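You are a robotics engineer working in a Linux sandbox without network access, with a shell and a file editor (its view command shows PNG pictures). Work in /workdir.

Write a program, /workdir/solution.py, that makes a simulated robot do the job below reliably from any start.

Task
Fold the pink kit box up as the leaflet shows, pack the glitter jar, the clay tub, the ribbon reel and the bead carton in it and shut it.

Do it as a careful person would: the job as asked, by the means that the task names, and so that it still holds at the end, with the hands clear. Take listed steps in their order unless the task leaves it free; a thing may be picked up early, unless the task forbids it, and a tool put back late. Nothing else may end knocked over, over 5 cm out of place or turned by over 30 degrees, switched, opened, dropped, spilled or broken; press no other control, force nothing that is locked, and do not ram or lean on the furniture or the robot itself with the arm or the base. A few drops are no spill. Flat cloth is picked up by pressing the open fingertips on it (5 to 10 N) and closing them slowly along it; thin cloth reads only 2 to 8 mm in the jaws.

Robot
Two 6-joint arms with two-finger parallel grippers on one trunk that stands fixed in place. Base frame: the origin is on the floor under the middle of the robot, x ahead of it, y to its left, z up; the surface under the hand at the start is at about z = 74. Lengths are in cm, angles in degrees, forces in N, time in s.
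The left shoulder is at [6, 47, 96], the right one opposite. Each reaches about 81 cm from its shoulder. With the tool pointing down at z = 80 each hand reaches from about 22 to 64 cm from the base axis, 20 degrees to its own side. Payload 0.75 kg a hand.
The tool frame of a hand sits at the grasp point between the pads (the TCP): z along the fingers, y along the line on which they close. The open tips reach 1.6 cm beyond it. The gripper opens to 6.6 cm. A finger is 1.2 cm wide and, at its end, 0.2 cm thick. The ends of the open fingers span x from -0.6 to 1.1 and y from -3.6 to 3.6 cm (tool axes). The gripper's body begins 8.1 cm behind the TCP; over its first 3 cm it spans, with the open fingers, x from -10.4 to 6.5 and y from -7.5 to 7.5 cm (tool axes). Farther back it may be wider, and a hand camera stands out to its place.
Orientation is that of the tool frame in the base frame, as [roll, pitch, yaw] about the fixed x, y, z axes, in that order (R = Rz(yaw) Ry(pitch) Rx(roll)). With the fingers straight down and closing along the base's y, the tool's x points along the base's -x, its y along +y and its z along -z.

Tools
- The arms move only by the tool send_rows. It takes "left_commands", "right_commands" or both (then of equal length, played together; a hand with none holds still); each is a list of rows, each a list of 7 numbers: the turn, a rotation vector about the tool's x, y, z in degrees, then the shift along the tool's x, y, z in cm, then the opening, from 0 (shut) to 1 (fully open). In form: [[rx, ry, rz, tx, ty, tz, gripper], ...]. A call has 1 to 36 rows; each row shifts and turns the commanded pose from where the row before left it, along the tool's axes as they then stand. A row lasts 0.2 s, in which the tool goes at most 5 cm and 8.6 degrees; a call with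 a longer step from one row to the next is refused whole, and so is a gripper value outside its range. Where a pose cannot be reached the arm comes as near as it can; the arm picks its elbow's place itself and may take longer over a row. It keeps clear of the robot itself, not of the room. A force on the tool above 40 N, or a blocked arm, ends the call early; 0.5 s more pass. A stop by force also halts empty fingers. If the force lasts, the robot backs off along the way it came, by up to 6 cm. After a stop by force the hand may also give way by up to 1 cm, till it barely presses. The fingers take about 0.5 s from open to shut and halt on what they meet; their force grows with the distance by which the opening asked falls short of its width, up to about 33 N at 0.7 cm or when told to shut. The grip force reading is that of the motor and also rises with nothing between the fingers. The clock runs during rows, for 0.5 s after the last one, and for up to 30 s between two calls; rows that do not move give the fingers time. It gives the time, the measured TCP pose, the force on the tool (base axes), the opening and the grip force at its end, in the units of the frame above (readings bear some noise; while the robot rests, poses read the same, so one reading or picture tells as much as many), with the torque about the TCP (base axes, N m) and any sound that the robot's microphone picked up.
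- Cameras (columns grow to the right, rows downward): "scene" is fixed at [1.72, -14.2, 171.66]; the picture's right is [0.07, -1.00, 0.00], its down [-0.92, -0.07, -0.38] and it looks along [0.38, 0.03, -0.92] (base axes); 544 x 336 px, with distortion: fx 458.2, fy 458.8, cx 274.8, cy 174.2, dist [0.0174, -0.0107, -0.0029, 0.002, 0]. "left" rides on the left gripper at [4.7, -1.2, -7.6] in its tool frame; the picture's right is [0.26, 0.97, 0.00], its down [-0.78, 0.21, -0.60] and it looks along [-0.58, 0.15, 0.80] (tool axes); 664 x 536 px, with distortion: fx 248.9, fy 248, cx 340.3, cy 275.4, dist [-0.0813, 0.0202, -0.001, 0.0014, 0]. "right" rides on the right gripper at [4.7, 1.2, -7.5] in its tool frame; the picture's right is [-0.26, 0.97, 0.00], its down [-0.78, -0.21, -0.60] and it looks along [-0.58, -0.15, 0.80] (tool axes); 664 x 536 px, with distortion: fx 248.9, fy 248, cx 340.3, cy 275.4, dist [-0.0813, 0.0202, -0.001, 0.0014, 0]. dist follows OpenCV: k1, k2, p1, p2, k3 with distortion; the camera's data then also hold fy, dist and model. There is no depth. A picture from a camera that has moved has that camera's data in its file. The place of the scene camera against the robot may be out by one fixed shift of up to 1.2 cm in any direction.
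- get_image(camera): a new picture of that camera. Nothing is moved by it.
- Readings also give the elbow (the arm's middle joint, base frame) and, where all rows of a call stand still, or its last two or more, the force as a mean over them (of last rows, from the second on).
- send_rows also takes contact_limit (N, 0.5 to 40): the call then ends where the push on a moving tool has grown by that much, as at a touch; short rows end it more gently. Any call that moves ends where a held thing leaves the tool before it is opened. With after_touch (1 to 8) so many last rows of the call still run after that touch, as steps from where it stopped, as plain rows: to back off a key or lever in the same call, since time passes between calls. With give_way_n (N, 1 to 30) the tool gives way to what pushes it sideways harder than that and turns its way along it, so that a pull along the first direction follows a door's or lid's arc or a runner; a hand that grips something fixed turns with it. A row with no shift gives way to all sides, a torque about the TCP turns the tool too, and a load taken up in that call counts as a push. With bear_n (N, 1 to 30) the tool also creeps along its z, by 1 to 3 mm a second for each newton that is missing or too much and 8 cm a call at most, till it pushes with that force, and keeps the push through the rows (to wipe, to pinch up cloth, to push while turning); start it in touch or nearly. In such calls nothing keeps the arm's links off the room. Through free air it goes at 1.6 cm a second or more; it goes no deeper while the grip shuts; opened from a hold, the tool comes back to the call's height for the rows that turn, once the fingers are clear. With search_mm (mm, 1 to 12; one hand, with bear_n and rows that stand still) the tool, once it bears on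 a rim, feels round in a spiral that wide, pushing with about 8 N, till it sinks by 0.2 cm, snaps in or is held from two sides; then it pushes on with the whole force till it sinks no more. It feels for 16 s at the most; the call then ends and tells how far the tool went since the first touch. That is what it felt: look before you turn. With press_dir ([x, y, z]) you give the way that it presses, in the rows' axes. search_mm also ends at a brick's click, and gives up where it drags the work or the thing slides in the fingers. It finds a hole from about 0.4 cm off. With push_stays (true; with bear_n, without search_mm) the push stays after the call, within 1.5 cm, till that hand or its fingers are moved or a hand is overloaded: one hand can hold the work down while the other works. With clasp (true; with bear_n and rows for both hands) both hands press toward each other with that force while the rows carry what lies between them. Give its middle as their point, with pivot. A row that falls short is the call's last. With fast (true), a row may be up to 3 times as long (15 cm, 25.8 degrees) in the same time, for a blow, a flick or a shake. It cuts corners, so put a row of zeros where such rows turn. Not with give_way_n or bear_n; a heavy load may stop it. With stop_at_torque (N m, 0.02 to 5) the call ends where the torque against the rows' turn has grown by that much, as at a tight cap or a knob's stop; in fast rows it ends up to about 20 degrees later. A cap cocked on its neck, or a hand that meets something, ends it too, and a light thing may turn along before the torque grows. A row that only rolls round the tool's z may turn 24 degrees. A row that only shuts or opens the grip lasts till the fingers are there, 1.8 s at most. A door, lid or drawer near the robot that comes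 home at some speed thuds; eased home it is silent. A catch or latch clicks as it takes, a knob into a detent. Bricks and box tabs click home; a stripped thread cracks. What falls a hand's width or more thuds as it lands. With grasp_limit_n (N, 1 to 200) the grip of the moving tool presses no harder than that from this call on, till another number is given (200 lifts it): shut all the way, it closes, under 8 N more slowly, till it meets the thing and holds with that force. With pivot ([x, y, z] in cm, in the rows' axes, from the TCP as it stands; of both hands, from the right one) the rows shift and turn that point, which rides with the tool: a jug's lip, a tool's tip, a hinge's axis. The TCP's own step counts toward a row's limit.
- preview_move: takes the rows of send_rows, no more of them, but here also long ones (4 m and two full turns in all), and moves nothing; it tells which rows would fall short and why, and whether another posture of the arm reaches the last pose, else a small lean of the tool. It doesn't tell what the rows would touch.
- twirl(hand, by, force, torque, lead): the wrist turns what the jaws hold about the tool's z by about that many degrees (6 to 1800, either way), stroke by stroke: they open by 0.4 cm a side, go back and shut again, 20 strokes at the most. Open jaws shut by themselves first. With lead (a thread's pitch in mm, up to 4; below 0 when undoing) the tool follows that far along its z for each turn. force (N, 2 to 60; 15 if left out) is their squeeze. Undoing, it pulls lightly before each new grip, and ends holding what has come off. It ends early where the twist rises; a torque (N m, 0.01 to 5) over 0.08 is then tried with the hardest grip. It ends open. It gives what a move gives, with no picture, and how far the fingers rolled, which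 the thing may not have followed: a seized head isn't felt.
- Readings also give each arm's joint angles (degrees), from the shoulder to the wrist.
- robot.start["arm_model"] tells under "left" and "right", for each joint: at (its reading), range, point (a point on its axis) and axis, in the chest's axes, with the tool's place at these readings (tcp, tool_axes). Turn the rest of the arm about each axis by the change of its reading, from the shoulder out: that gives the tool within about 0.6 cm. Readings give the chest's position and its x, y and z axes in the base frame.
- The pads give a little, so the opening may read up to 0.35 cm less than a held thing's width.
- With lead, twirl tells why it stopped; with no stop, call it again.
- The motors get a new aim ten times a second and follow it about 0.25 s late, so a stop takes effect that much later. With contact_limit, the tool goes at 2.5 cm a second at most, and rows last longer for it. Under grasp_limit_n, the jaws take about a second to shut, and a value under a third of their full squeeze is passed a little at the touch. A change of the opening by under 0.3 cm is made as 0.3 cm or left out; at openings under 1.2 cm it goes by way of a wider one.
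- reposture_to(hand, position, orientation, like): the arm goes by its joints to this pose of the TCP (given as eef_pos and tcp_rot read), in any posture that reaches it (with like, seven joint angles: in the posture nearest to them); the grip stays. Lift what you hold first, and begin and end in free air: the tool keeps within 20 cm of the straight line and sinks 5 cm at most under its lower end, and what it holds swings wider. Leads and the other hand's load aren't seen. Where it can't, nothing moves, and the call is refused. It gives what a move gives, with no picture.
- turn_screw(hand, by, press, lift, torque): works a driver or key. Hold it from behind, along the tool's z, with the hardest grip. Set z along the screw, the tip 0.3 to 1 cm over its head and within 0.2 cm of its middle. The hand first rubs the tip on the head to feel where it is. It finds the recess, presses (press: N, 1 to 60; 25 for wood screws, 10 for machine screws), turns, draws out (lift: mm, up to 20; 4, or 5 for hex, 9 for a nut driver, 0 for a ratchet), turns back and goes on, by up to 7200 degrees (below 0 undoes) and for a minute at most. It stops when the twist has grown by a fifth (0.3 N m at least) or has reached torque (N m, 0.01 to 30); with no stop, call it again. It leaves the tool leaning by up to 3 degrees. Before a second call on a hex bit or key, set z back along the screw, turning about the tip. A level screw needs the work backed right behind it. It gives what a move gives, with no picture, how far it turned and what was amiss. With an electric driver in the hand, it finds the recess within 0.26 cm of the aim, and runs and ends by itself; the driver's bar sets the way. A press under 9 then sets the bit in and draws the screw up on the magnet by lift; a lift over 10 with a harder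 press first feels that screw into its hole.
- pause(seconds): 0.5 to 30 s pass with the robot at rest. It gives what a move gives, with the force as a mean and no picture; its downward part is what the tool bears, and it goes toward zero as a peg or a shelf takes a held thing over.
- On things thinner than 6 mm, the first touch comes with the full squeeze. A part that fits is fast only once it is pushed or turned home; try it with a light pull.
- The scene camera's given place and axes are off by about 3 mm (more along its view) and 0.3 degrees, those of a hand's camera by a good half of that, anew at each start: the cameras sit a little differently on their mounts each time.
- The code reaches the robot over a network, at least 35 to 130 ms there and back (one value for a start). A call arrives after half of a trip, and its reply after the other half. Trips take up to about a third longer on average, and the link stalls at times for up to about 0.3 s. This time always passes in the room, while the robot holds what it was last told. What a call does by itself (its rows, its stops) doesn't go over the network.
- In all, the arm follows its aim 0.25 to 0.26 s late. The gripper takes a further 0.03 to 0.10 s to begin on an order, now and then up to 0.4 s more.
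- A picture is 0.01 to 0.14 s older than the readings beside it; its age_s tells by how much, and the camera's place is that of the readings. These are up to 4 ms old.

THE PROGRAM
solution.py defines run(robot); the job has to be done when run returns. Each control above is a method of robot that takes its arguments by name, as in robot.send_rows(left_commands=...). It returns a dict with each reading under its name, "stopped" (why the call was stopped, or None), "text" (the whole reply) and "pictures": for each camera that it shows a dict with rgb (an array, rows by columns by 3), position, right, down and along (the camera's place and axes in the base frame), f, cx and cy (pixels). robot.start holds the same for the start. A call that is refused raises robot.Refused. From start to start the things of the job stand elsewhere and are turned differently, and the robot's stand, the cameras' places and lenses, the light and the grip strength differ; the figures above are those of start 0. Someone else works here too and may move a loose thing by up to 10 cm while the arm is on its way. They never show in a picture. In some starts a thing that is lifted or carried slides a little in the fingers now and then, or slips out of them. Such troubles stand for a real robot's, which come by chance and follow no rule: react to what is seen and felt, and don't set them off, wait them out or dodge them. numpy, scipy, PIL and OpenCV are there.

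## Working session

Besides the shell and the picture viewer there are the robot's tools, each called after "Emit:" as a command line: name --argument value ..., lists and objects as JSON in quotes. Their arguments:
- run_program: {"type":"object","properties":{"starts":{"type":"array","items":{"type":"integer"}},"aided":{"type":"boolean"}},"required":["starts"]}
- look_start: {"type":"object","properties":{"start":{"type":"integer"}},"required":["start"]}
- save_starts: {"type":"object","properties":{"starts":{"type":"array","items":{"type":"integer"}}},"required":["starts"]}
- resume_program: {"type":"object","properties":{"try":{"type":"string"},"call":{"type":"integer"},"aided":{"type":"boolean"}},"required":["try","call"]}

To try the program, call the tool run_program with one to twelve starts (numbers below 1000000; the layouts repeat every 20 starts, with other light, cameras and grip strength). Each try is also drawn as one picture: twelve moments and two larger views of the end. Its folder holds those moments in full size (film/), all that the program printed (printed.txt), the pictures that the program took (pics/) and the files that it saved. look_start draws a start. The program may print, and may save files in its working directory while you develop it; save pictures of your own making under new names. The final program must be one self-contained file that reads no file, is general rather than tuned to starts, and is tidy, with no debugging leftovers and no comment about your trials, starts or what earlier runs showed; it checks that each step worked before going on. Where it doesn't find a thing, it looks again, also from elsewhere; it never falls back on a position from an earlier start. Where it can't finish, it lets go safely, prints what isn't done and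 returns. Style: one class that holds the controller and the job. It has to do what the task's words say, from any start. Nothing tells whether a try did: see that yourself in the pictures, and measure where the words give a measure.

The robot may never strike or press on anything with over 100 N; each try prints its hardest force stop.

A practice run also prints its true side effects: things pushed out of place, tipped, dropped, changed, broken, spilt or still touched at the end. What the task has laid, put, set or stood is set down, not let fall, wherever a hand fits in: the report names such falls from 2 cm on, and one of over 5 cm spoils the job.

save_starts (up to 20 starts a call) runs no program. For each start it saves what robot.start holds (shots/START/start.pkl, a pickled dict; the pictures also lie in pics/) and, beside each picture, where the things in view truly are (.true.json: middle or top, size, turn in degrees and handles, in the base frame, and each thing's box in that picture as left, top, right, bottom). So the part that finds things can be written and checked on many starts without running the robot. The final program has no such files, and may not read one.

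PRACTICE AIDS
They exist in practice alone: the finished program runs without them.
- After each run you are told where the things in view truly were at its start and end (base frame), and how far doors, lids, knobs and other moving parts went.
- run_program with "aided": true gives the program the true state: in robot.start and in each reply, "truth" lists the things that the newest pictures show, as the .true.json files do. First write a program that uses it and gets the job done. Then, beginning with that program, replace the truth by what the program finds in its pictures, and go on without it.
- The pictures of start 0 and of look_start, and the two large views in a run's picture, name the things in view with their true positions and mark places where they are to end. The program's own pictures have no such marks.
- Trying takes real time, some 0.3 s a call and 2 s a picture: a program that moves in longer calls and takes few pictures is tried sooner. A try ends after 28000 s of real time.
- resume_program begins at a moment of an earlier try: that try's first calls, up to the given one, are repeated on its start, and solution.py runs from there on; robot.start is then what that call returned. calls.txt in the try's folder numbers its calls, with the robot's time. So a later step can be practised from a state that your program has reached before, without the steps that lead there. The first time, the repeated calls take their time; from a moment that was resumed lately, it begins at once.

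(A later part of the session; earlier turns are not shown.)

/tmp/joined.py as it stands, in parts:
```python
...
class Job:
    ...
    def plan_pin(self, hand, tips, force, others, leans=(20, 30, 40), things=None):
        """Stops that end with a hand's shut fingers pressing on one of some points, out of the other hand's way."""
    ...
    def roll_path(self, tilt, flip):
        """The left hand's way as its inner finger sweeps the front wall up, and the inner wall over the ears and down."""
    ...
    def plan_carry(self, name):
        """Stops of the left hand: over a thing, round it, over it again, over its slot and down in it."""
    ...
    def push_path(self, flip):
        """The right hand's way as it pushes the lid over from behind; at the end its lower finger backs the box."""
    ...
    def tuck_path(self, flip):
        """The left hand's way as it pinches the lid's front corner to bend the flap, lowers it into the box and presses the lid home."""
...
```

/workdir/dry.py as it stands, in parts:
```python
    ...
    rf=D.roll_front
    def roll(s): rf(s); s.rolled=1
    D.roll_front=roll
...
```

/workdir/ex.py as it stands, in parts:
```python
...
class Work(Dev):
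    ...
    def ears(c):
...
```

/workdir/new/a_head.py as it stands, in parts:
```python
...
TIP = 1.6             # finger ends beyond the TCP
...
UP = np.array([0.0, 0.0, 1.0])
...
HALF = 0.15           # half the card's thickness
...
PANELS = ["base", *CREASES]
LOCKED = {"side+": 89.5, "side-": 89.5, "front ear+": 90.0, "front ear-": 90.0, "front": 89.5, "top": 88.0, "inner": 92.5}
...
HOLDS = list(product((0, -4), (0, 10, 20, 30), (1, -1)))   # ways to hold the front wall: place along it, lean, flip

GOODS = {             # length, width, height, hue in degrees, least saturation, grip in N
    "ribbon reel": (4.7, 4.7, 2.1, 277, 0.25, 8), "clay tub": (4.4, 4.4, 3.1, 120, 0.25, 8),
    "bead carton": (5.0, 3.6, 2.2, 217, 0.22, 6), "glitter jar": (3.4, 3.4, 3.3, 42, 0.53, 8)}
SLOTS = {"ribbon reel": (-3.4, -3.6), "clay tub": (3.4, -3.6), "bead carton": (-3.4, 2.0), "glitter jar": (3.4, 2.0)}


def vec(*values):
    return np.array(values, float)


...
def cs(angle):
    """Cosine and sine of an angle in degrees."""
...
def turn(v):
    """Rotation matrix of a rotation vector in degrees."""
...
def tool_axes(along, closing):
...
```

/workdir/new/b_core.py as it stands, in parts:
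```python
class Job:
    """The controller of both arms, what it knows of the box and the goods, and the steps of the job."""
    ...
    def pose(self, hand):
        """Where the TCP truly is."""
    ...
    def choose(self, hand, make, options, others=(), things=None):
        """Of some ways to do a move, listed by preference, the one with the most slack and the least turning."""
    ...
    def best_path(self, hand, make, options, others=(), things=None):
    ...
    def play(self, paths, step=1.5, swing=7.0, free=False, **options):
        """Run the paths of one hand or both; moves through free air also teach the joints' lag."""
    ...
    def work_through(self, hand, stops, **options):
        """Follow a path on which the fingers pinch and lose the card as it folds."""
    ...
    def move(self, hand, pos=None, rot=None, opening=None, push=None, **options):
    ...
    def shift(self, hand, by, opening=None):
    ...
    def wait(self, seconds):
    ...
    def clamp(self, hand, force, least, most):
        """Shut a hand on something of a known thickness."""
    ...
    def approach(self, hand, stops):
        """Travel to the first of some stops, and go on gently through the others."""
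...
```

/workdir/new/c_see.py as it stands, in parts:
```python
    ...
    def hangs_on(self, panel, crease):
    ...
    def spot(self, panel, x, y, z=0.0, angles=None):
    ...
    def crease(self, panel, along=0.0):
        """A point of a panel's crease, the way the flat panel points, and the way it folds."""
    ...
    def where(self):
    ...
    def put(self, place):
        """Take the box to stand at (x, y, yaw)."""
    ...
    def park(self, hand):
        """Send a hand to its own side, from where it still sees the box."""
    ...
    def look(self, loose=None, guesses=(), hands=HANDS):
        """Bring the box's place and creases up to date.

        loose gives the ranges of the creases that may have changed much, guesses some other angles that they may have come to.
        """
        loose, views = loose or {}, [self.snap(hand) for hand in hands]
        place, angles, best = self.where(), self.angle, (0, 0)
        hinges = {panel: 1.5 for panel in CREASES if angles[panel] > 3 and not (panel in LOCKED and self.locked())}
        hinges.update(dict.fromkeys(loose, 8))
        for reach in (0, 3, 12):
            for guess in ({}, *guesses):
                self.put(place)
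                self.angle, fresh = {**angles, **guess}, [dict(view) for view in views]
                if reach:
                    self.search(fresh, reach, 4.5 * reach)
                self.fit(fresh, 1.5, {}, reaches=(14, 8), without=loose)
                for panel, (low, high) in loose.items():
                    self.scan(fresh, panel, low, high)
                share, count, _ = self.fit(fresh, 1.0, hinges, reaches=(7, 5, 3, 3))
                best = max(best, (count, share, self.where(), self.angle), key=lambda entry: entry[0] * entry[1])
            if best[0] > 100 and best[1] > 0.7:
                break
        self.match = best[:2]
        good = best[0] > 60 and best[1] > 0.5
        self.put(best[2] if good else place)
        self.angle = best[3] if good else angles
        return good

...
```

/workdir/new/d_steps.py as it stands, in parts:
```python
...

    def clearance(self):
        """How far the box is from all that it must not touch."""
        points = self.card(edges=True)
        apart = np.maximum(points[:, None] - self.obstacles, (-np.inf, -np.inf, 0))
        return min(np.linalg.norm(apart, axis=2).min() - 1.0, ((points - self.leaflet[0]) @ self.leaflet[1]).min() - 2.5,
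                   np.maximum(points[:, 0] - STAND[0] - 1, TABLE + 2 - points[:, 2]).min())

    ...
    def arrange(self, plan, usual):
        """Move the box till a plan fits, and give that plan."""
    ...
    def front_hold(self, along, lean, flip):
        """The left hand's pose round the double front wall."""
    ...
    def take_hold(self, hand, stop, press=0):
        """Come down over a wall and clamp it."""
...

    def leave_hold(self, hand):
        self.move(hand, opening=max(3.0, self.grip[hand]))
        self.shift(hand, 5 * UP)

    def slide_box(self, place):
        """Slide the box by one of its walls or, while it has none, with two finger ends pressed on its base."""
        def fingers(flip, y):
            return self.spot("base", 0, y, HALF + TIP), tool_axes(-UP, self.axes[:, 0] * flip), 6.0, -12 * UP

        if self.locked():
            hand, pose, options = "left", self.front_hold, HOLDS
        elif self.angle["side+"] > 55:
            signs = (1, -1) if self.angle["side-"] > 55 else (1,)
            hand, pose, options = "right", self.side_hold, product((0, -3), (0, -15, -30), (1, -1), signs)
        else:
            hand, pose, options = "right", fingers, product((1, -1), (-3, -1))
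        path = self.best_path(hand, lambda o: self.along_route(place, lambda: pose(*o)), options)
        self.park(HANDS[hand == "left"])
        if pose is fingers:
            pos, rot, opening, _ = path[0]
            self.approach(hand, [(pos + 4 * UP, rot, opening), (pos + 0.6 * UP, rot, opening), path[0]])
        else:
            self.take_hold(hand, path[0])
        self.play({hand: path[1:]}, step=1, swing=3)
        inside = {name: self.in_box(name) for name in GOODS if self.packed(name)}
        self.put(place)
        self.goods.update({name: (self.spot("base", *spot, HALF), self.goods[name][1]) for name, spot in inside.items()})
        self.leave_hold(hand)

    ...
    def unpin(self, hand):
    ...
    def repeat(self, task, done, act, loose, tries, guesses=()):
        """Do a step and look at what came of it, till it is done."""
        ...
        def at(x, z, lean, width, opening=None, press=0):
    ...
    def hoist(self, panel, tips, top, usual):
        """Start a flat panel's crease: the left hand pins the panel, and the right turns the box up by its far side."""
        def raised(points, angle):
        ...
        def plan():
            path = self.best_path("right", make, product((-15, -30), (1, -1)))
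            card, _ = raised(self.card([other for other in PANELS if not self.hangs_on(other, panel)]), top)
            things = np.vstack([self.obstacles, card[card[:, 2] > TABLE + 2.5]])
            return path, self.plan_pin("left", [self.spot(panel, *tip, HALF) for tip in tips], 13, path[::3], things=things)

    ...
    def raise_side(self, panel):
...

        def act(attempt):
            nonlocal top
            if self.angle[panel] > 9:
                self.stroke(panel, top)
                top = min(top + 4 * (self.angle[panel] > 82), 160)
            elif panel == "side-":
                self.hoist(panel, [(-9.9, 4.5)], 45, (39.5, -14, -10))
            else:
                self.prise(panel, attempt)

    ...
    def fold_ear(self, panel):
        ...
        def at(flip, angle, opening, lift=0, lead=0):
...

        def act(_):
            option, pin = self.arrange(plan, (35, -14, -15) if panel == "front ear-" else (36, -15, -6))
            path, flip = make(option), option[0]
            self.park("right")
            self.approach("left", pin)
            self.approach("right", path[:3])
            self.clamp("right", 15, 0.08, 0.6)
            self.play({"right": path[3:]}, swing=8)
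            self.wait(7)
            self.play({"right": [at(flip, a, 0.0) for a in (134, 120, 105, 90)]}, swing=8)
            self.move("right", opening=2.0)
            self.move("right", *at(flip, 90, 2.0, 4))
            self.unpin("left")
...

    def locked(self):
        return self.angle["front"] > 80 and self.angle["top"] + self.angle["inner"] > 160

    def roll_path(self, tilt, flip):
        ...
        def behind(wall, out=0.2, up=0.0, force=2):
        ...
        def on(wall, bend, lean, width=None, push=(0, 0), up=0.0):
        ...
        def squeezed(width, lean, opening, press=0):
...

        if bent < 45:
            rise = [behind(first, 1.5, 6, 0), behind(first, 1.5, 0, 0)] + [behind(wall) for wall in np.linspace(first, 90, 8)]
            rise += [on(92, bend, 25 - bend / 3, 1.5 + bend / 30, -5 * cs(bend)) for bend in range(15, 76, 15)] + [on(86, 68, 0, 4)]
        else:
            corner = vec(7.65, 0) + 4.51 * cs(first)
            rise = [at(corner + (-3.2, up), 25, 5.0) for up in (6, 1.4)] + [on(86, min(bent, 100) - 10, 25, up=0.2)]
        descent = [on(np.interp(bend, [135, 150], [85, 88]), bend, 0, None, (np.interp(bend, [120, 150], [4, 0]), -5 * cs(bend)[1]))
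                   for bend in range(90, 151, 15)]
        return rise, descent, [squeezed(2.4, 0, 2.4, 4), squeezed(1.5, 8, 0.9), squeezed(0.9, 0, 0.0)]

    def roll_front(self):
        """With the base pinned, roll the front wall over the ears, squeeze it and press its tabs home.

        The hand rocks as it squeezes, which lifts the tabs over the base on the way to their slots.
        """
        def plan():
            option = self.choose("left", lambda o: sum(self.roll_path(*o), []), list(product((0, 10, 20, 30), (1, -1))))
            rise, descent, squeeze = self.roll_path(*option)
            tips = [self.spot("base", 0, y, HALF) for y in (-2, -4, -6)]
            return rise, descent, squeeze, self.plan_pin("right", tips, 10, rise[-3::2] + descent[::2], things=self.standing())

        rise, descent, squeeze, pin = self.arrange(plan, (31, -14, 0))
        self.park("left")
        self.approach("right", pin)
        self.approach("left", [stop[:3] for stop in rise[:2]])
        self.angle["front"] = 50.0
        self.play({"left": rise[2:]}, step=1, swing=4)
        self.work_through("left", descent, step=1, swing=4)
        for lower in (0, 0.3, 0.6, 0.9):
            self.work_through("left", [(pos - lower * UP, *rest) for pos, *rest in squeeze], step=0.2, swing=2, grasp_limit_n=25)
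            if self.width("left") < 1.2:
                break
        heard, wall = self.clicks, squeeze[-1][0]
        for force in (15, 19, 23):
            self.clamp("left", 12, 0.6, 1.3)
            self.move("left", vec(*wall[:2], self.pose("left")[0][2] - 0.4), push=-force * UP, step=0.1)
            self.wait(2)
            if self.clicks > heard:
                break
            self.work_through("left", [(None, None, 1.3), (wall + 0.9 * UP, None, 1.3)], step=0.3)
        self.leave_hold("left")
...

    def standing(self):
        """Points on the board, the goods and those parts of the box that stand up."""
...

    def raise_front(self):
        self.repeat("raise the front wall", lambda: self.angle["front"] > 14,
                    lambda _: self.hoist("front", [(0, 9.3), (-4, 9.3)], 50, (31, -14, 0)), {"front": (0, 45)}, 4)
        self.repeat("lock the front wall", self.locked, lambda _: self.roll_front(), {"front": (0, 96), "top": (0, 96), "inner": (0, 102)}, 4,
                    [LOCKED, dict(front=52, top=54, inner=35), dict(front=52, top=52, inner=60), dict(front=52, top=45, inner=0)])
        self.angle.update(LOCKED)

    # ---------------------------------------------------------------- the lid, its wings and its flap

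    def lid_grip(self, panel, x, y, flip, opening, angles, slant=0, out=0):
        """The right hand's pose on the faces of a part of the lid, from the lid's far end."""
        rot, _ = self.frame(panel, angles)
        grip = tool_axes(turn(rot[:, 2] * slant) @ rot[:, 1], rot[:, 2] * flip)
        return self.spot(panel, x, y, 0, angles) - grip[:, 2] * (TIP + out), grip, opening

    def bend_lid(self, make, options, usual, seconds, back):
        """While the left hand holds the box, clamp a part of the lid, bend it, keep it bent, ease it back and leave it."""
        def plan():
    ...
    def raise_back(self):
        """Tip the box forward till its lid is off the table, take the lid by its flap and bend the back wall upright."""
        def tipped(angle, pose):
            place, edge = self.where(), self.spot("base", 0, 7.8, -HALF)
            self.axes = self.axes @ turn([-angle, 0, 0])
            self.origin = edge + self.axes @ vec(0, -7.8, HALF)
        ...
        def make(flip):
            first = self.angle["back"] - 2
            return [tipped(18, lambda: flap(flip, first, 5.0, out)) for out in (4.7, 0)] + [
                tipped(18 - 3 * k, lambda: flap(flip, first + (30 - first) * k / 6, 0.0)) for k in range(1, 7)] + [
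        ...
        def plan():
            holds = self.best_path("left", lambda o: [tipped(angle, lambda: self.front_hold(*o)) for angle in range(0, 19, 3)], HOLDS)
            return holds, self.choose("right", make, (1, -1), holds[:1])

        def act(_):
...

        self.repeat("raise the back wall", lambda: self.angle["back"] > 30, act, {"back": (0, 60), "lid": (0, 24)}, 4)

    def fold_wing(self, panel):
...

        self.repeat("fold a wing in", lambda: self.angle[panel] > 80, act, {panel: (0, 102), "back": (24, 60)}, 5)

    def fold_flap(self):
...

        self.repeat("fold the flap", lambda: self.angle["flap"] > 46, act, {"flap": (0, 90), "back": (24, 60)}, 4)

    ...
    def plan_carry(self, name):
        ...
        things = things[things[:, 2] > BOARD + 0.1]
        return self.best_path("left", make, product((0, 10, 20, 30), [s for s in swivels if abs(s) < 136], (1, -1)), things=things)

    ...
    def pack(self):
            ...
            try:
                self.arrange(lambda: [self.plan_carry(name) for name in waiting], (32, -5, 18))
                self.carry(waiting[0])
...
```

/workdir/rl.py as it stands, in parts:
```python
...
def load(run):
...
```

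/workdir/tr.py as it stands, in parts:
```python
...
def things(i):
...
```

```bash
cd /workdir; cat > seg <<'E'
#!/bin/bash
# seg RUN from to: log lines
awk -F'[# ]' -v a=$2 -v b=$3 '/^#/{n=$2} n>=a && n<=b' /workdir/runs/$1/log.txt | grep -v -E ' (travel|approach|clamp|leave_hold) . .*\| $' | sed -E 's/ +/ /g; s/\[ /[/g; s/ (reel|tub|carton|jar)=[^ ]*/'"${G:+&}"'/g' | cut -c1-${W:-175}
E
chmod +x seg; ./seg 049_start0 313 333; echo ...; ./seg 049_start0 389 400; echo; ./seg 049_start2 322 336; echo; ./seg 049_start5 318 337
```

```text
#313 LOOK 696 0.89 [32.4 -22.5 -10.2] err [-0.4 0.2 -0.2] F-=88/87 t=739 cpu 1
#317 approach l [33.6 -12.6 76.1] e [0.02 -0.14 0.21] [-0.1 0. 0.4] F [1 -3 15] w 0.0 25.0 | FW=0
#320 clamp r [40.5 -28.3 77.7] e [-0.03 0.17 -0.11] [-0. -0. 0.1] F [2 0 1] w 0.19 31.3 | S+=84
#322 hoist r [41.8 -21.7 85.3] e [-0.03 -0.35 -0.34] [0.3 0.1 -0.1] F [-6 -7 3] w 0.18 30.8 | BW=-14 F-=86 FW=49 S+=83 F+=84 box=(33.3,-20.1,-10.0) tilt=49
#323 pause S+=82
#324 hoist r [41.1 -25.8 82.2] e [0.04 0.04 -0.28] [-0.5 0.2 0.3] F [6 2 -1] w 0.18 30.8 | BW=-13 FW=24 S+=83 box=(33.0,-22.0,-10.0) tilt=24
#325 unpin l [32. -8.9 82.6] e [-0. 0.01 -0.89] [1. 0.3 0.3] F [4 -7 -3] w 0.0 25.8 | box=(32.7,-21.6,-9.0)
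#326 hoist r [40.6 -28.1 77.8] e [0.06 0.39 -0. ] [-0. -0.1 0.7] F [2 0 3] w 0.19 30.9 | BW=0 box=(32.7,-22.6,-9.0) tilt=1
#327 leave_hold r [40.5 -28.1 77.7] e [-0.07 0.35 -0.06] [-0. -0.1 0.7] F [4 1 -3] w 2.98 0.1 | BW=-7 FW=23 box=(32.7,-22.5,-9.0) tilt=3
#329 travel l [29.1 10.2 94.8] e [0.06 -0.25 -0.24] [-0. 0.2 -0.2] F [4 -5 -1] w 6.59 0.0 | LID=1
#332 LOOK 500 0.70 [32.2 -22.3 -9.2] err [-0.5 0.2 -0.2] FW=19/23? BW=0/-7 t=780 cpu 3
PLACE roll_front [34. -18.5 -36. ] clear 1.7 l:(30,1) goods 0.1 r:(30,0,-60,225) goods 0.8 9s
...
#389 LOOK 561 0.84 [35.6 -9.4 0.1] err [-0.5 0.3 0.1] WT=88/80 IW=92/99 t=916 cpu 0
#393 clamp l [35.8 -2. 77.3] e [0.18 0.11 -0.2 ] [0.1 -0.1 0.4] F [-4 4 3] w 0.85 23.9 | FW=90 WT=81 box=(36.1,-9.6,0.0)
#394 clamp l [35.7 -1.9 77.3] e [0.11 0.22 -0.17] [0.4 -0.1 0.2] F [-1 0 1] w 0.85 24.2 | box=(36.0,-9.5,0.0)
#396 act l [35.7 -1. 77.2] e [0.12 0.01 -0.22] [0.2 -0.3 0.1] F [3 -5 0] w 0.85 23.9 | LID=0 box=(36.1,-9.2,0.0) tilt=17
#397 act r [35.8 -36.7 84.8] e [0.08 0.04 0.02] [0.3 0.4 0.5] F [1 -1 2] w 4.9 0.1 | 
TROUBLE Unfinished('the right hand missed its hold')
#400 let_go l [35.7 -0.9 77.1] e [0.04 0.1 -0.09] [-0. -0.1 0.1] F [2 -4 0] w 2.35 0.1 | FW=89 IW=98 LID=3 FL=1 box=(36.1,-9.1,0.0) tilt=2

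#322 roll_front l [33.1 -7.3 79.5] e [0.28 0.45 0.47] [1.5 0.2 -0.4] F [-6 8 8] w 3.99 0.1 | WT=93 IW=26
#323 roll_front l [33.3 -7.6 78.9] e [0.41 -0.01 0.74] [0.4 -0.5 -0.3] F [0 -4 6] w 3.49 0.2 | FW=87 WT=92 F-=90 IW=36 F+=90
!! a move ended early: stopped in row 1 (left hand): the held thing left the tool; the commanded pose is now the measured one
#324 roll_front l [33.2 -7.6 77.5] e [0. 0. 0.] [0. 0. 0.] F [-3 7 0] w 2.69 2.6 | FW=90 WT=97 IW=52
#325 roll_front l [33.3 -7.5 77.2] e [0.45 0.08 0.49] [-0.4 0. -0. ] F [3 -2 4] w 2.33 2.8 | IW=59 box=(32.5,-14.8,-8.0)
#326 roll_front l [33.3 -7. 77.3] e [0.42 -0.07 0.47] [-0.3 -0.4 0.2] F [3 -7 2] w 1.74 23.7 | FW=88 WT=85 IW=78
#327 roll_front l [33. -7.1 77.7] e [0.12 -0.25 0.95] [-1.3 0.2 0.6] F [-3 8 3] w 1.68 21.1 | BW=1 WT=83 IW=82 box=(32.3,-14.7,-7.0) tilt=1
#328 roll_front l [32.9 -7.4 76.7] e [0. 0.19 0.25] [0.2 0.6 0.4] F [-3 10 4] w 2.31 1.8 | S-=89 BW=0 WT=89 S+=89 IW=72 box=(32.2,-14.7,-7.0) tilt=0
#329 roll_front l [32.9 -7.1 76.6] e [-0.01 -0.12 0.09] [0. -0. -0.1] F [4 -10 -1] w 1.15 13.8 | FW=90 WT=70 IW=106 box=(32.2,-15.1,-7.0)
#330 roll_front l [32.7 -7.1 77. ] e [-0.19 -0.22 0.54] [-0.4 0.5 -0. ] F [1 -3 1] w 0.92 21.8 | BW=1 IW=109 box=(32.1,-15.0,-6.0) tilt=1
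#331 clamp l [32.8 -7. 76.8] e [-0.14 -0.13 0.4 ] [-0.1 0.5 -0.2] F [-3 7 2] w 0.84 23.6 | S-=88 WT=73 S+=88 IW=107 box=(32.1,-14.9,-7.0)
#332 clamp l [32.8 -7. 76.8] e [-0.09 -0.14 0.37] [-0.1 0.3 -0.4] F [1 0 2] w 0.84 23.6 | BW=0 box=(32.1,-15.0,-7.0) tilt=0
#333 roll_front l [32.8 -7. 76.6] e [-0.14 -0.16 0.24] [-0.7 1.2 -0.1] F [2 -2 18] w 0.84 23.6 | WT=74 IW=106
#334 pause 
!! a move ended early: stopped in row 1 (left hand): the force on the tool passed its limit at 40 N (the readings are from after the stop); the commanded pose is now the measu
#335 roll_front l [32.6 -6.8 76.1] e [0. 0. 0.] [0. 0. 0.] F [0 0 1] w 1.34 0.1 | WT=76 IW=103 box=(32.1,-14.9,-7.0)
TROUBLE Unfinished('a move ended early: stopped in row 1 (left hand): the force on the tool passed its limit at 40 N (the readings are from after the stop); the commanded pose
#336 let_go l [32.6 -6.8 76.1] e [-0.03 -0.03 0.02] [0. 0.1 -0.2] F [-2 6 0] w 2.83 0.0 | box=(32.1,-15.2,-7.0)

#318 roll_front l [32.2 -9.4 77.6] e [-0.08 -0.12 0.25] [-0.1 0.1 0.2] F [0 1 7] w 2.81 1.5 | WT=98 IW=51
!! a move ended early: stopped in row 4 (left hand): the held thing left the tool; the commanded pose is now the measured one
#319 roll_front l [32.3 -9.3 76.9] e [0. 0. 0.] [0. 0. 0.] F [0 2 2] w 2.29 19.1 | FW=89 WT=96 IW=63
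#320 roll_front l [32.4 -8.8 77. ] e [-0.03 -0.1 0.11] [-0.3 -0.2 -0.1] F [3 -8 0] w 1.51 22.0 | WT=76 IW=94 box=(31.2,-16.1,-18.0)
#321 roll_front l [32.2 -8.7 77.3] e [-0.31 -0.11 0.51] [-0.8 0.6 0.8] F [-3 9 2] w 1.24 21.6 | BW=1 WT=71 IW=102 box=(31.0,-15.9,-17.0) tilt=1
#322 roll_front l [31.9 -9.1 76.2] e [-0.38 0.19 -0.22] [0.5 1.1 0.4] F [-4 10 3] w 2.35 0.2 | BW=0 FW=90 WT=70 IW=107 box=(31.0,-16.1,-17.0) tilt=0
#323 roll_front l [32. -8.9 76.1] e [-0.46 -0.21 -0.4 ] [0.4 0.3 -0.6] F [3 -12 0] w 1.12 9.2 | B-=87 IW=108 box=(31.0,-16.5,-17.0)
#324 roll_front l [31.9 -8.7 76.6] e [-0.61 -0.12 0.14] [-0.4 0.9 0.1] F [-2 6 -1] w 0.85 20.3 | BW=2 S+=89 WT=71 IW=109 box=(30.9,-16.2,-17.0) tilt=2
#325 clamp l [31.9 -8.7 76.6] e [-0.59 -0.12 0.16] [-0. 0.8 -0. ] F [-1 1 -1] w 0.87 11.6 | WT=72 IW=108 box=(31.0,-16.2,-17.0)
#327 roll_front l [31.9 -8.7 76.2] e [-0.55 -0.09 -0.06] [-0.7 2.2 0.9] F [3 -5 16] w 0.87 10.9 | BW=0 WT=73 tilt=0
#328 pause S-=89 WT=74 IW=107
#329 roll_front l [32.1 -8.8 76.2] e [-0.35 -0.2 -0. ] [-0.4 0.4 -0.1] F [1 -3 1] w 1.27 0.5 | WT=76 IW=103 box=(31.1,-16.3,-17.0)
#330 roll_front l [32.1 -8.3 76.9] e [-0.34 0.27 -0.72] [0.9 0.5 0.1] F [2 -5 -4] w 1.27 0.0 | WT=77 IW=102 box=(31.1,-15.8,-17.0)
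#331 clamp l [32.2 -8.3 77. ] e [-0.25 0.24 -0.61] [0.7 0.6 0. ] F [-1 0 0] w 0.87 13.6 | WT=78 IW=103 box=(31.2,-15.8,-17.0)
#332 clamp l [32.3 -8.4 77.1] e [-0.21 0.21 -0.57] [0.7 0.6 0. ] F [1 -4 -1] w 0.85 13.8 | WT=77 tilt=1
#333 roll_front l [32.2 -8.4 76.8] e [-0.29 0.16 0.07] [-0.7 2.8 1.6] F [3 0 19] w 0.9 14.9 heard: click, click | WT=80 IW=100 box=(31.1,-15.9,-17.0) tilt=0
#334 pause 
!! a move ended early: stopped in row 1 (left hand): the force on the tool passed its limit at 41 N (the readings are from after the stop); the commanded pose is now the measu
#335 leave_hold l [32.1 -8.2 76.2] e [0. 0. 0.] [0. 0. 0.] F [0 0 1] w 2.49 0.1 | FW=89 IW=99 box=(31.1,-16.1,-17.0)
TROUBLE Unfinished('a move ended early: stopped in row 1 (left hand): the force on the tool passed its limit at 41 N (the readings are from after the stop); the commanded pose
#336 let_go l [31.9 -8.4 76.2] e [-0.14 -0.19 0.01] [-0.6 0.2 -0.2] F [0 -1 1] w 4.0 0.1 | box=(31.1,-16.0,-17.0)
#337 let_go l [30.2 -7.7 81.1] e [-0.5 -0.04 -0.82] [0.5 0.4 -0.2] F [4 -10 -3] w 4.0 0.1 | 
```

```bash
cd /workdir; python3 - <<'E'
p='new/d_steps.py'; s=open(p).read()
def rep(a,b,n=1):
    global s
    assert s.count(a)==n,(a,s.count(a)); s=s.replace(a,b)
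rep('''    def clearance(self):
        """How far the box is from all that it must not touch."""
        points = self.card(edges=True)
''','''    def clearance(self, points=None):
        """How far the box, or some points of it, are from all that they must not touch."""
        points = self.card(edges=True) if points is None else points
''')
rep('''    def leave_hold(self, hand):
''','''    def leave_hold(self, hand):
        if self.push[hand].any():
            self.move(hand, self.pose(hand)[0] + 0.1 * UP)
''')
rep('''            card, _ = raised(self.card([other for other in PANELS if not self.hangs_on(other, panel)]), top)
''','''            rest = [other for other in PANELS if not self.hangs_on(other, panel)]
            self.slack = min(self.slack, *(self.clearance(raised(self.card(rest, edges=True), angle)[0]) + 1 for angle in (15, top)))
            card, _ = raised(self.card(rest), top)
''')
rep('''            return holds, self.choose("right", make, (1, -1), holds[:1])
''','''            self.slack = min(self.slack, self.clearance(self.card(angles=dict(back=20), edges=True)) + 1)
            return holds, self.choose("right", make, (1, -1), holds[:1])
''')
rep('''    def locked(self):
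        return self.angle["front"] > 80 and self.angle["top"] + self.angle["inner"] > 160
''','''    def hemmed(self):
        """Whether the front wall stands, which it only does with the inner wall down behind the ears."""
        return self.angle["front"] > 80
''')
a=s.index("        heard, wall = self.clicks"); b=s.index("    def standing(self):")
s=s[:a]+'''        self.press_tabs(squeeze[-1][0] + 0.8 * UP)
        self.unpin("right")

    def press_tabs(self, grip):
        """Hold the double wall lightly and push down, so that the inner wall slides till its tabs click."""
        for force in (16, 20, 24):
            self.work_through("left", [(None, None, 1.3), (grip, None, 1.3)], step=0.3)
            self.clamp("left", 12, 0.6, 1.3)
            self.move("left", vec(*grip[:2], self.pose("left")[0][2] - 0.4), push=-force * UP, step=0.1)
            self.wait(2)
            self.move("left", self.pose("left")[0] + 0.1 * UP)
            if self.clicks:
                break
        self.leave_hold("left")

'''+s[b:]
rep('''        self.angle["front"] = 50.0
''','''        self.angle["front"], self.clicks = 50.0, 0
''')
a=s.index("    def raise_front(self):"); b=s.index("    # ---------------------------------------------------------------- the lid, its")
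s=s[:a]+'''    def raise_front(self):
        def lock(_):
            if not self.hemmed():
                return self.roll_front()
            self.angle.update(LOCKED)
            hold = self.arrange(lambda: self.best_path("left", lambda o: [self.front_hold(*o)], HOLDS)[0], (33, -10, 0))
            self.park("right")
            self.take_hold("left", hold)
            self.press_tabs(hold[0])

        self.repeat("raise the front wall", lambda: self.angle["front"] > 14,
                    lambda _: self.hoist("front", [(0, 9.3), (-4, 9.3)], 50, (31, -14, 0)), {"front": (0, 45)}, 4)
        self.repeat("lock the front wall", lambda: self.hemmed() and self.clicks, lock, {"front": (0, 96), "top": (0, 96), "inner": (0, 102)}, 6,
                    [LOCKED, dict(front=52, top=54, inner=35), dict(front=52, top=45, inner=0)])
        self.angle.update(LOCKED)

'''+s[b:]
rep("if self.locked():","if self.hemmed():")
rep('''act, {panel: (0, 102), "back": (24, 60)}, 5)''','''act, {panel: (0, 102), "back": (18, 60), "flap": (-18, 9)}, 5)''')
rep('''{"flap": (0, 90), "back": (24, 60)}''','''{"flap": (-18, 90), "back": (18, 60)}''')
# raise_back: vary the assumed sag on retries
rep('''            first = self.angle["back"] - 2
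''','''            first = self.angle["back"] - sag
''')
rep('''        def act(_):
            holds, flip = self.arrange(plan, (35, -8, 0))
''','''        def act(attempt):
            nonlocal sag
            sag = (2, 7, 2, 12)[attempt % 4]
            holds, flip = self.arrange(plan, (35, -8, 0))
''')
rep('''bend the back wall upright."""
''','''bend the back wall upright."""
        sag = 0

''')
rep('''{"back": (0, 60), "lid": (0, 24)}, 4)''','''{"back": (0, 60), "lid": (0, 24)}, 6)''')
open(p,'w').write(s)
p='new/c_see.py'; s=open(p).read()
rep("self.locked()","self.hemmed()")
open(p,'w').write(s)
p='dry.py'; s=open(p).read()
rep("def roll(s): rf(s); s.rolled=1","def roll(s): rf(s); s.rolled=1; s.clicks=2")
open(p,'w').write(s)
E
./mk; (N=14 timeout 560 python3 dry.py 10 > /tmp/a.txt 2>&1 & N=14 timeout 560 python3 dry.py 0  > /tmp/b.txt 2>&1; wait); cat /tmp/a.txt /tmp/b.txt; python3 -c "
import tr
for n,t in tr.things(10).items():
    if 'kit box ' not in n: print(n,t.get('centre'),t.get('yaw'),t.get('size'))"
```

```text
PLACE fold_ear [ 35.5 -23.  -12. ] clear 0.2 r:(1,30) ease 1.2 l:(30,0,-30,315) ease 0.6 9s
PLACE roll_front None clear 1.8 l:none 5s
TROUBLE Unfinished('the left hand finds no way to its work')
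PLACE roll_front None clear 1.8 l:none 5s
TROUBLE Unfinished('the left hand finds no way to its work')
PLACE roll_front None clear 1.8 l:none 5s
TROUBLE Unfinished('the left hand finds no way to its work')
PLACE roll_front None clear 1.8 l:none 5s
TROUBLE Unfinished('the left hand finds no way to its work')
PLACE roll_front None clear 1.8 l:none 5s
TROUBLE Unfinished('the left hand finds no way to its work')
PLACE roll_front None clear 1.8 l:none 5s
TROUBLE Unfinished('the left hand finds no way to its work')
UNFINISHED could not lock the front wall: the left hand finds no way to its work
== 10 54s
CAL [ 42.1 -18.5  10. ] (array([ 62.1, -18.5,  74. ]), array([-0.91, -0.  ,  0.41]))
PLACE fold_ear [ 36.5 -18.5   6. ] clear 1.2 r:(-1,0) ease 4.4 l:(20,0,0,0) stand 1.0 3s
PLACE fold_ear [ 33.5 -18.5  -6. ] clear 0.1 r:(1,30) stand 1.0 l:(20,0,-60,315) all 1.8 1s
PLACE hoist [ 38. -17.  12.] clear 0.1 r:(-30,1) ease 4.6 l:(20,0,0,225) all 1.1 4s
PLACE roll_front [ 41.  -12.5 -42. ] clear 0.3 l:(30,1) goods 1.5 r:(30,0,-60,225) all 0.9 10s
PLACE raise_back [35.  -9.5  0. ] clear 1.4 l:(0,0,1) goods 1.8 r:1 all 3.3 0s
PLACE bend_lid [36.5 -8.  18. ] clear 0.0 l:(0,0,1) goods 1.5 r:(33,1) ease 2.8 0s
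PLACE shut_lid [33.5 -8.   6. ] clear 0.4 r:1 all 3.4 l:(40,1) ease 2.1 l:1 ease 1.8 0s
DONE
== 0 43s
pink kit box [44.7, -21.9, 74.1] -173.0 [17.3, 15.3, 0.3]
glitter jar [47.1, 10.8, 76.5] -83.0 [3.4, 3.4, 3.3]
clay tub [48.1, 2.9, 76.4] -83.0 [4.4, 4.4, 3.1]
ribbon reel [37.2, 9.6, 75.9] -83.0 [4.7, 4.7, 2.1]
bead carton [38.2, 1.6, 76.0] -83.0 [5.0, 3.6, 2.2]
kit goods board [42.7, 6.2, 74.4] -83.0 [17.0, 20.0, 0.9]
```

```bash
cd /workdir; ls shots/10 shots/10/pics; python3 -c "
import cv2,glob,numpy as np
I=[cv2.imread(glob.glob(f'shots/{s}/pics/*scene.png')[0]) for s in (10,0,4,5)]
cv2.imwrite('v/a.png',np.vstack([np.hstack(I[:2]),np.hstack(I[2:])]))"
```

```text
shots/10:
pics
start.pkl

shots/10/pics:
000_left.json
000_left.png
000_left.true.json
000_right.json
000_right.png
000_right.true.json
000_scene.json
000_scene.png
000_scene.true.json
```

View /workdir/v/a.png

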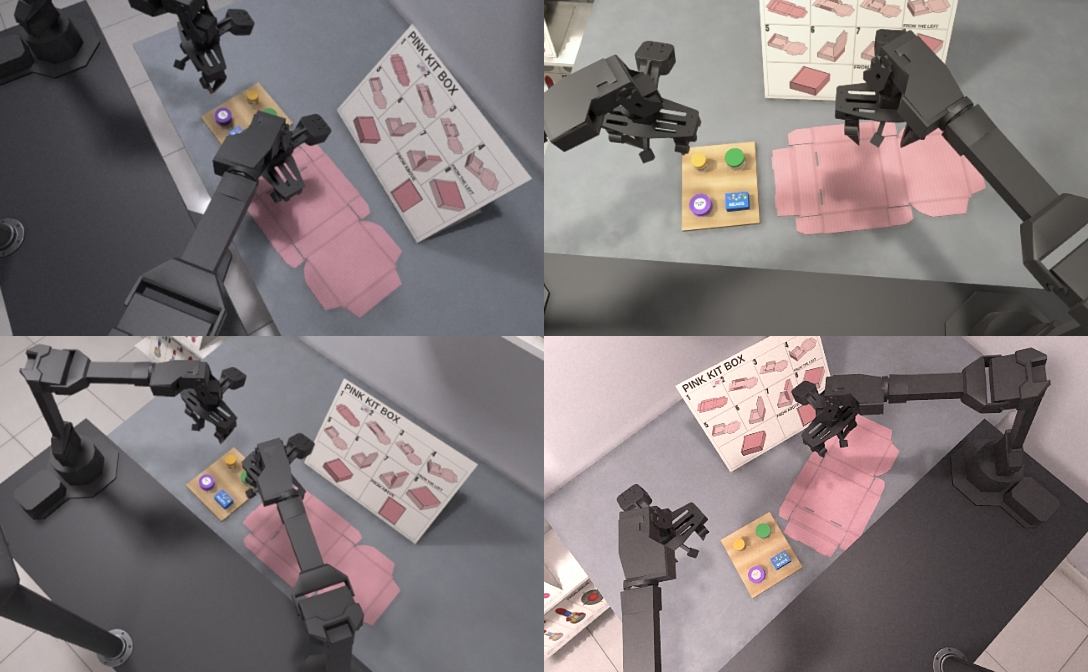

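```bash
cd /workdir; cat > t16.py <<'E'
from vt import *
import copy
S=pickle.load(open('/tmp/dry/10/states.pkl','rb')); st=[v[0] for v in S.values()][-1]
J=Job.__new__(Job); J.__dict__.update(copy.deepcopy(st)); print(J.where(),J.nearest,J.leaflet,{k:round(v) for k,v in J.angle.items()})
def plan():
    option=J.choose("left",lambda o:sum(J.roll_path(*o),[]),list(product((0,10,20,30,40),(1,-1)))); a=J.slack
    rise,descent,sq=J.roll_path(*option)
    try: J.plan_pin("right",[J.spot("base",0,y,HALF) for y in (-2,-4,-6)],10,rise[-3::2]+descent[::2],things=J.standing())
    except Unfinished: pass
    return option,round(a,1),round(J.slack,1)
R=[]
for yaw in range(-84,85,12):
    best=[]
    for x in np.arange(34,50,2.):
        for y in np.arange(-24,0,1.5):
            J.put((x,y,yaw)); c=J.clearance()
            if c<-.3: continue
            J.slack=1.5
            try: best.append((plan(),x,y,round(c,1)))
            except Unfinished: pass
    best.sort(key=lambda b:-b[0][2]); print(yaw,len(best),*[str(b).replace('np.float64','') for b in best[:2]])
E
timeout 560 python3 t16.py
```

```text
[ 35.5 -23.  -12. ] 33.69999998541277 (array([ 65.7, -21.9,  74. ]), array([-0.91,  0.05,  0.41])) {'side+': 84, 'side-': 84, 'front ear+': 88, 'front ear-': 88, 'back ear+': 88, 'back ear-': 88, 'front': 23, 'top': 0, 'inner': 0, 'back': 0, 'lid': 0, 'flap': 0, 'wing+': 0, 'wing-': 0}
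-84 0
-72 0
-60 0
-48 2 (((40, 1), (0.1), (0.1)), (34.0), (-21.0), (1.8)) (((40, 1), (-0.4), (-0.4)), (34.0), (-19.5), (1.3))
-36 2 (((40, 1), (-0.2), (-0.2)), (34.0), (-21.0), (1.2)) (((40, 1), (-0.4), (-0.4)), (34.0), (-19.5), (-0.0))
-24 3 (((30, 1), (-0.1), (-0.1)), (36.0), (-18.0), (-0.1)) (((30, 1), (-0.2), (-0.2)), (36.0), (-16.5), (-0.2))
-12 1 (((20, 1), (-0.4), (-0.4)), (34.0), (-15.0), (-0.2))
0 3 (((20, 1), (-0.2), (-0.2)), (34.0), (-15.0), (-0.1)) (((40, 1), (-0.3), (-0.3)), (34.0), (-16.5), (-0.2))
12 0
24 0
36 0
48 0
60 0
72 0
84 0
```

```bash
cd /workdir; python3 - <<'E'
p='new/d_steps.py'; s=open(p).read()
def rep(a,b,n=1):
    global s
    assert s.count(a)==n,(a,s.count(a)); s=s.replace(a,b)
a=s.index("        if bent < 45:"); b=s.index("        for lower in (0, 0.3")
s=s[:a]+'''        if bent < 45:
            sweep = [behind(first, 1.5, 6, 0), behind(first, 1.5, 0, 0)] + [behind(wall) for wall in np.linspace(first, 90, 7)]
            over = [on(92, bend, 25 - bend / 3, 1.5 + bend / 30, -5 * cs(bend)) for bend in range(15, 76, 15)] + [on(86, 68, 0, 4)]
        else:
            sweep = [at(vec(7.65 - 3.2, up) + 4.51 * cs(first), 25, 5.0) for up in (8, 4.5)]
            over = [on(first + 5, min(bent, 100), 25, 5.0, up=0.5), on(86, min(bent, 100) - 10, 10, up=0.2)]
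        over += [on(np.interp(bend, [135, 150], [85, 88]), bend, 0, None, (np.interp(bend, [120, 150], [4, 0]), -5 * cs(bend)[1]))
                 for bend in range(90, 151, 15)]
        return sweep, over, [squeezed(2.4, 0, 2.4, 4), squeezed(1.5, 8, 0.9), squeezed(0.9, 0, 0.0)]

    def start_roll(self, parts, usual):
        """Pin the base with the right hand and sweep the front wall upright, with room for so many parts of the roll."""
        def plan():
            option = self.choose("left", lambda o: sum(self.roll_path(*o)[:parts], []), list(product((0, 10, 20, 30), (1, -1))))
            path, tips = self.roll_path(*option), [self.spot("base", 0, y, HALF) for y in (-2, -4, -6)]
            return path, self.plan_pin("right", tips, 10, sum(path[:parts], [])[:-15:-2], things=self.standing())

        path, pin = self.arrange(plan, usual)
        self.park("left")
        self.approach("right", pin)
        self.approach("left", [stop[:3] for stop in path[0][:2]])
        self.angle["front"], self.clicks = 50.0, 0
        self.play({"left": path[0][1:]}, step=1, swing=4)
        return path

    def sweep_front(self):
        """Crease the front wall so far that it stays above the goods, and the box can come nearer to the left hand."""
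        sweep = self.start_roll(1, (33, -15, 0))[0]
        self.wait(4)
        self.play({"left": [stop[:3] for stop in sweep[-2:2:-1]]})
        self.shift("left", 6 * UP + self.axes[:, 1])
        self.unpin("right")

    def roll_front(self):
        """Roll the front wall over the ears, squeeze it and press its tabs home.

        The hand rocks as it squeezes, which lifts the tabs over the base on the way to their slots.
        """
        _, over, squeeze = self.start_roll(3, (33, -9, 0))
        self.work_through("left", over, step=1, swing=4)
'''+s[b:]
rep('''        self.repeat("raise the front wall", lambda: self.angle["front"] > 14,
                    lambda _: self.hoist("front", [(0, 9.3), (-4, 9.3)], 50, (31, -14, 0)), {"front": (0, 45)}, 4)
''','''        self.repeat("raise the front wall", lambda: self.angle["front"] > 38, crease, {"front": (0, 66)}, 7)
''')
rep('''        def lock(_):
''','''        def crease(_):
            if self.angle["front"] > 14:
                self.sweep_front()
            else:
                self.hoist("front", [(0, 9.3), (-4, 9.3)], 50, (33, -15, 0))

        def lock(_):
''')
open(p,'w').write(s)
E
./mk; (N=14 timeout 560 python3 dry.py 10 3 > /tmp/a.txt 2>&1 & N=14 timeout 560 python3 dry.py 0 4 > /tmp/b.txt 2>&1; wait); cat /tmp/a.txt /tmp/b.txt | grep -v -E 'CAL|fold_ear|bend_lid|shut_lid'
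```

```text
TROUBLE Unfinished('the left hand finds no way to its work')
PLACE pack None clear 0.0 l:none 7s
TROUBLE Unfinished('the left hand finds no way to its work')
PLACE pack None clear 0.0 l:none 8s
TROUBLE Unfinished('the left hand finds no way to its work')
PLACE pack None clear 0.0 l:none 8s
TROUBLE Unfinished('the left hand finds no way to its work')
PLACE pack None clear 0.0 l:none 8s
TROUBLE Unfinished('the left hand finds no way to its work')
PLACE pack None clear 0.0 l:none 8s
TROUBLE Unfinished('the left hand finds no way to its work')
PLACE pack None clear 0.0 l:none 8s
TROUBLE Unfinished('the left hand finds no way to its work')
UNFINISHED could not pack the goods: the left hand finds no way to its work
PLACE hoist [ 39.5 -14.  -12. ] clear 1.1 r:(-15,1) ease 2.7 l:(20,0,0,0) goods 2.1 0s
DONE
== 10 135s
== 3 13s
PLACE hoist [ 38. -17.  12.] clear 0.1 r:(-30,1) ease 4.6 l:(20,0,0,225) all 1.1 2s
PLACE start_roll [ 35. -20. -12.] clear 1.8 l:(0,1) goods 1.2 r:(20,0,-30,135) ease 1.5 1s
PLACE start_roll [32.  -9.5 -6. ] clear 0.9 l:(0,1) goods 1.0 r:(20,2,-30,270) goods 1.1 2s
PLACE raise_back [35.  -9.5  0. ] clear 1.4 l:(0,0,1) goods 1.8 r:1 all 3.3 0s
DONE
PLACE hoist [ 39.5 -14.  -12. ] clear 1.5 r:(-15,1) ease 2.8 l:(20,0,0,0) goods 2.1 0s
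DONE
== 0 30s
== 4 12s
```

```bash
cd /workdir; grep -v '^#' /tmp/dry/10/log.txt | uniq | cut -c1-150 | head -14; cat > t16.py <<'E'
from vt import *
import copy
S=pickle.load(open('/tmp/dry/10/states.pkl','rb')); st=[v[0] for v in S.values()][-1]
J=Job.__new__(Job); J.__dict__.update(copy.deepcopy(st)); print(J.where(),J.nearest,{k:round(v) for k,v in J.angle.items()})
for yaw in range(-48,49,12):
    best=[]
    for x in np.arange(34,46,2.):
        for y in np.arange(-20,0,1.5):
            J.put((x,y,yaw)); c=J.clearance()
            if c<-.6: continue
            r=[]
            for n in GOODS:
                J.slack=1.5
                try: J.plan_carry(n)
                except Unfinished: pass
                r.append(round(J.slack,1))
            best.append((min(r),r,x,y,round(c,1)))
    best.sort(key=lambda b:(-b[0],-sum(b[1]))); print(yaw,len(best),*[str(b).replace('np.float64','') for b in best[:1]])
E
timeout 560 python3 t16.py
```

```text
CAL [ 44.7 -21.9   7. ] (array([ 65.7, -21.9,  74. ]), array([-0.91,  0.05,  0.41]))
PLACE fold_ear [ 38.5 -21.5   6. ] clear 0.1 r:(-1,0) goods 4.7 l:(30,0,0,0) ease 1.8 2s
PLACE fold_ear [ 35.5 -23.  -12. ] clear 0.2 r:(1,30) ease 1.2 l:(30,0,-30,315) ease 0.6 9s
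PLACE start_roll [ 35.5 -21.5  18. ] clear 1.6 l:(0,1) stand 2.0 r:(20,0,-30,180) ease 1.5 2s
PLACE start_roll [ 35.5 -14.  -12. ] clear 1.2 l:(20,1) goods 1.2 r:(20,2,-30,270) goods 1.1 4s
PLACE bend_lid [ 35.5 -12.5  -6. ] clear 0.2 l:(0,10,1) goods 1.1 r:(33,-1) ease 1.0 1s
PLACE bend_lid [ 37.  -12.5  12. ] clear 0.0 l:(-4,0,1) ease 1.5 r:(33,1) stand 1.6 1s
PLACE pack None clear 0.0 l:none 7s
TROUBLE Unfinished('the left hand finds no way to its work')
PLACE pack None clear 0.0 l:none 8s
TROUBLE Unfinished('the left hand finds no way to its work')
PLACE pack None clear 0.0 l:none 8s
TROUBLE Unfinished('the left hand finds no way to its work')
PLACE pack None clear 0.0 l:none 8s
[ 37.  -12.5  12. ] 33.69999998541277 {'side+': 90, 'side-': 90, 'front ear+': 90, 'front ear-': 90, 'back ear+': 88, 'back ear-': 88, 'front': 90, 'top': 88, 'inner': 92, 'back': 42, 'lid': 0, 'flap': 58, 'wing+': 87, 'wing-': 87}
-48 12 (-9.0, [-9.0, -9.0, -9.0, -9.0], (40.0), (-20.0), (-0.2))
-36 16 (-9.0, [-9.0, -9.0, -9.0, -9.0], (38.0), (-20.0), (-0.1))
-24 24 (-9.0, [-9.0, -9.0, (1.4), -9.0], (36.0), (-14.0), (0.1))
-12 33 (-9.0, [(0.8), -9.0, 1.5, (0.1)], (34.0), (-12.5), (0.2))
0 36 (-9.0, [(0.9), -9.0, 1.5, 1.5], (34.0), (-12.5), (0.4))
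12 38 (1.5, [1.5, 1.5, 1.5, 1.5], (36.0), (-2.0), (-0.6))
24 30 (-9.0, [-9.0, -9.0, (1.5), (1.5)], (34.0), (-14.0), (-0.2))
36 27 (-9.0, [-9.0, -9.0, (1.0), 1.5], (36.0), (-15.5), (0.3))
48 24 (-9.0, [-9.0, -9.0, -9.0, 1.5], (34.0), (-17.0), (1.0))
```

```bash
cd /workdir; python3 - <<'E'
def rep(a,b,n=1):
    global s
    assert s.count(a)==n,(a,s.count(a)); s=s.replace(a,b)
p='new/a_head.py'; s=open(p).read()
a=s.index('GOODS = {'); b=s.index('def vec(')
s=s[:a]+'''GOODS = {             # length, width, height, hue in degrees, least saturation, grip in N
    "ribbon reel": (4.7, 4.7, 2.1, 277, 0.25, 8), "glitter jar": (3.4, 3.4, 3.3, 42, 0.53, 8),
    "bead carton": (5.0, 3.6, 2.2, 217, 0.22, 6), "clay tub": (4.4, 4.4, 3.1, 120, 0.25, 8)}
SLOTS = {"ribbon reel": (-3.4, -3.6), "glitter jar": (3.0, -2.8), "bead carton": (-3.4, 2.0), "clay tub": (3.4, 2.2)}


'''+s[b:]
open(p,'w').write(s)
p='new/d_steps.py'; s=open(p).read()
rep("product((0, 10, 20, 30), [s for","product((0, 10, 20, 30, 40), [s for")
rep("self.arrange(lambda: [self.plan_carry(name) for name in waiting], (32, -5, 18))","self.arrange(lambda: self.plan_carry(waiting[0]), (32, -5, 6))")
open(p,'w').write(s)
E
./mk; N=9 timeout 560 python3 dry.py 10
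```

```text
PLACE shut_lid None clear 0.7 r:none 2s
TROUBLE Unfinished('the right hand finds no way to its work')
PLACE shut_lid None clear 0.7 r:none 2s
TROUBLE Unfinished('the right hand finds no way to its work')
PLACE shut_lid None clear 0.7 r:none 3s
TROUBLE Unfinished('the right hand finds no way to its work')
PLACE shut_lid None clear 0.7 r:none 3s
TROUBLE Unfinished('the right hand finds no way to its work')
UNFINISHED could not shut the lid: the right hand finds no way to its work
== 10 57s
```

```bash
cd /workdir; grep -v '^#' /tmp/dry/10/log.txt | uniq | cut -c1-150 | sed -n 8,14p; cat > t16.py <<'E'
from vt import *
import copy
S=pickle.load(open('/tmp/dry/10/states.pkl','rb')); st=[v[0] for v in S.values()][-1]
J=Job.__new__(Job); J.__dict__.update(copy.deepcopy(st)); print(J.where())
def steady(lean, flip):
    x, y, z = J.axes.T
    rot = turn(-x * lean) @ tool_axes(-z, x * flip)
    pos = J.spot("base", 0, 7.6, 4.65) - turn(-x * lean) @ y * 0.6 - rot[:, 2] * TIP
    return [(pos + 4 * z, rot, 0.0), (pos + 0.5 * z, rot, 0.0), (pos, rot, 0.0, -14 * z)]
def sl(f):
    J.slack=1.5
    try: f()
    except Unfinished: pass
    return round(float(J.slack),1)
for yaw in range(-36,49,12):
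    best=[]
    for x in np.arange(34,44,2.):
        for y in np.arange(-20,-9,1.):
            J.put((x,y,yaw)); c=J.clearance()
            if c<-.1: continue
            r=[sl(lambda:J.best_path("right",J.push_path,(1,-1))),sl(lambda:J.best_path("left",lambda o:steady(*o),product((40,),(1,-1)))),sl(lambda:J.choose("left",J.tuck_path,(1,-1)))]
            best.append((min(r),r,x,y,round(c,1)))
    best.sort(key=lambda b:(-b[0],-sum(b[1]))); print(yaw,len(best),*[str(b).replace('np.float64','') for b in best[:2]])
J.put((34,-12.5,0))
for name,h,P in (('push','right',J.push_path(1)),('tuck','left',J.tuck_path(1))):
    print(name,[round(float(np.linalg.norm(p[0]-20*p[1][:,2]-J.model[h]['point'][1])),1) for p in P]); print([round(float(np.degrees(np.arctan2(-p[1][1,2],-p[1][2,2])))) for p in P])
E
timeout 560 python3 t16.py
```

```text
PLACE pack [ 34.  -12.5   6. ] clear 0.4 l:(40,0,1) goods 1.8 1s
PLACE shut_lid [ 34. -17. -18.] clear 0.7 r:none 3s
PLACE shut_lid None clear 0.7 r:none 2s
TROUBLE Unfinished('the right hand finds no way to its work')
PLACE shut_lid None clear 0.7 r:none 2s
TROUBLE Unfinished('the right hand finds no way to its work')
PLACE shut_lid None clear 0.7 r:none 2s
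[ 34. -17. -18.]
-36 15 (-9.0, [-1.9, -9.0, -9.0], (42.0), (-20.0), (3.9)) (-9.0, [-1.9, -9.0, -9.0], (42.0), (-19.0), (3.9))
-24 25 (-9.0, [-1.9, 1.5, -9.0], (36.0), (-16.0), (0.9)) (-9.0, [-1.9, 1.5, -9.0], (36.0), (-15.0), (0.9))
-12 37 (-9.0, [1.5, 1.5, -9.0], (34.0), (-20.0), (2.6)) (-9.0, [1.5, 1.5, -9.0], (34.0), (-19.0), (2.6))
0 45 (-9.0, [1.5, 1.5, -9.0], (34.0), (-20.0), (6.2)) (-9.0, [1.5, 1.5, -9.0], (34.0), (-19.0), (6.2))
12 42 (-9.0, [1.5, 1.5, -9.0], (34.0), (-20.0), (4.8)) (-9.0, [1.5, 1.5, -9.0], (34.0), (-19.0), (4.8))
24 34 (-9.0, [1.5, 1.5, -9.0], (36.0), (-20.0), (5.8)) (-9.0, [1.5, 1.5, -9.0], (36.0), (-19.0), (4.8))
36 28 (-9.0, [-9.0, 1.5, -9.0], (38.0), (-20.0), (5.0)) (-9.0, [-9.0, 1.5, -9.0], (38.0), (-19.0), (4.0))
48 26 (-9.0, [-9.0, 1.5, -9.0], (40.0), (-20.0), (4.7)) (-9.0, [-9.0, 1.5, -9.0], (40.0), (-19.0), (3.7))
push [33.5, 32.1, 31.5, 30.6, 30.1, 30.2, 30.7, 31.8, 33.2, 34.5, 35.7, 33.1]
[-78, -78, -78, -76, -74, -72, -70, -61, -50, -38, -25, -44]
tuck [64.4, 62.3, 60.2, 56.9, 54.0, 51.9, 50.2, 49.0, 48.0, 54.4, 59.0]
[-4, -2, 5, 15, 25, 32, 37, 41, 44, 15, 0]
```

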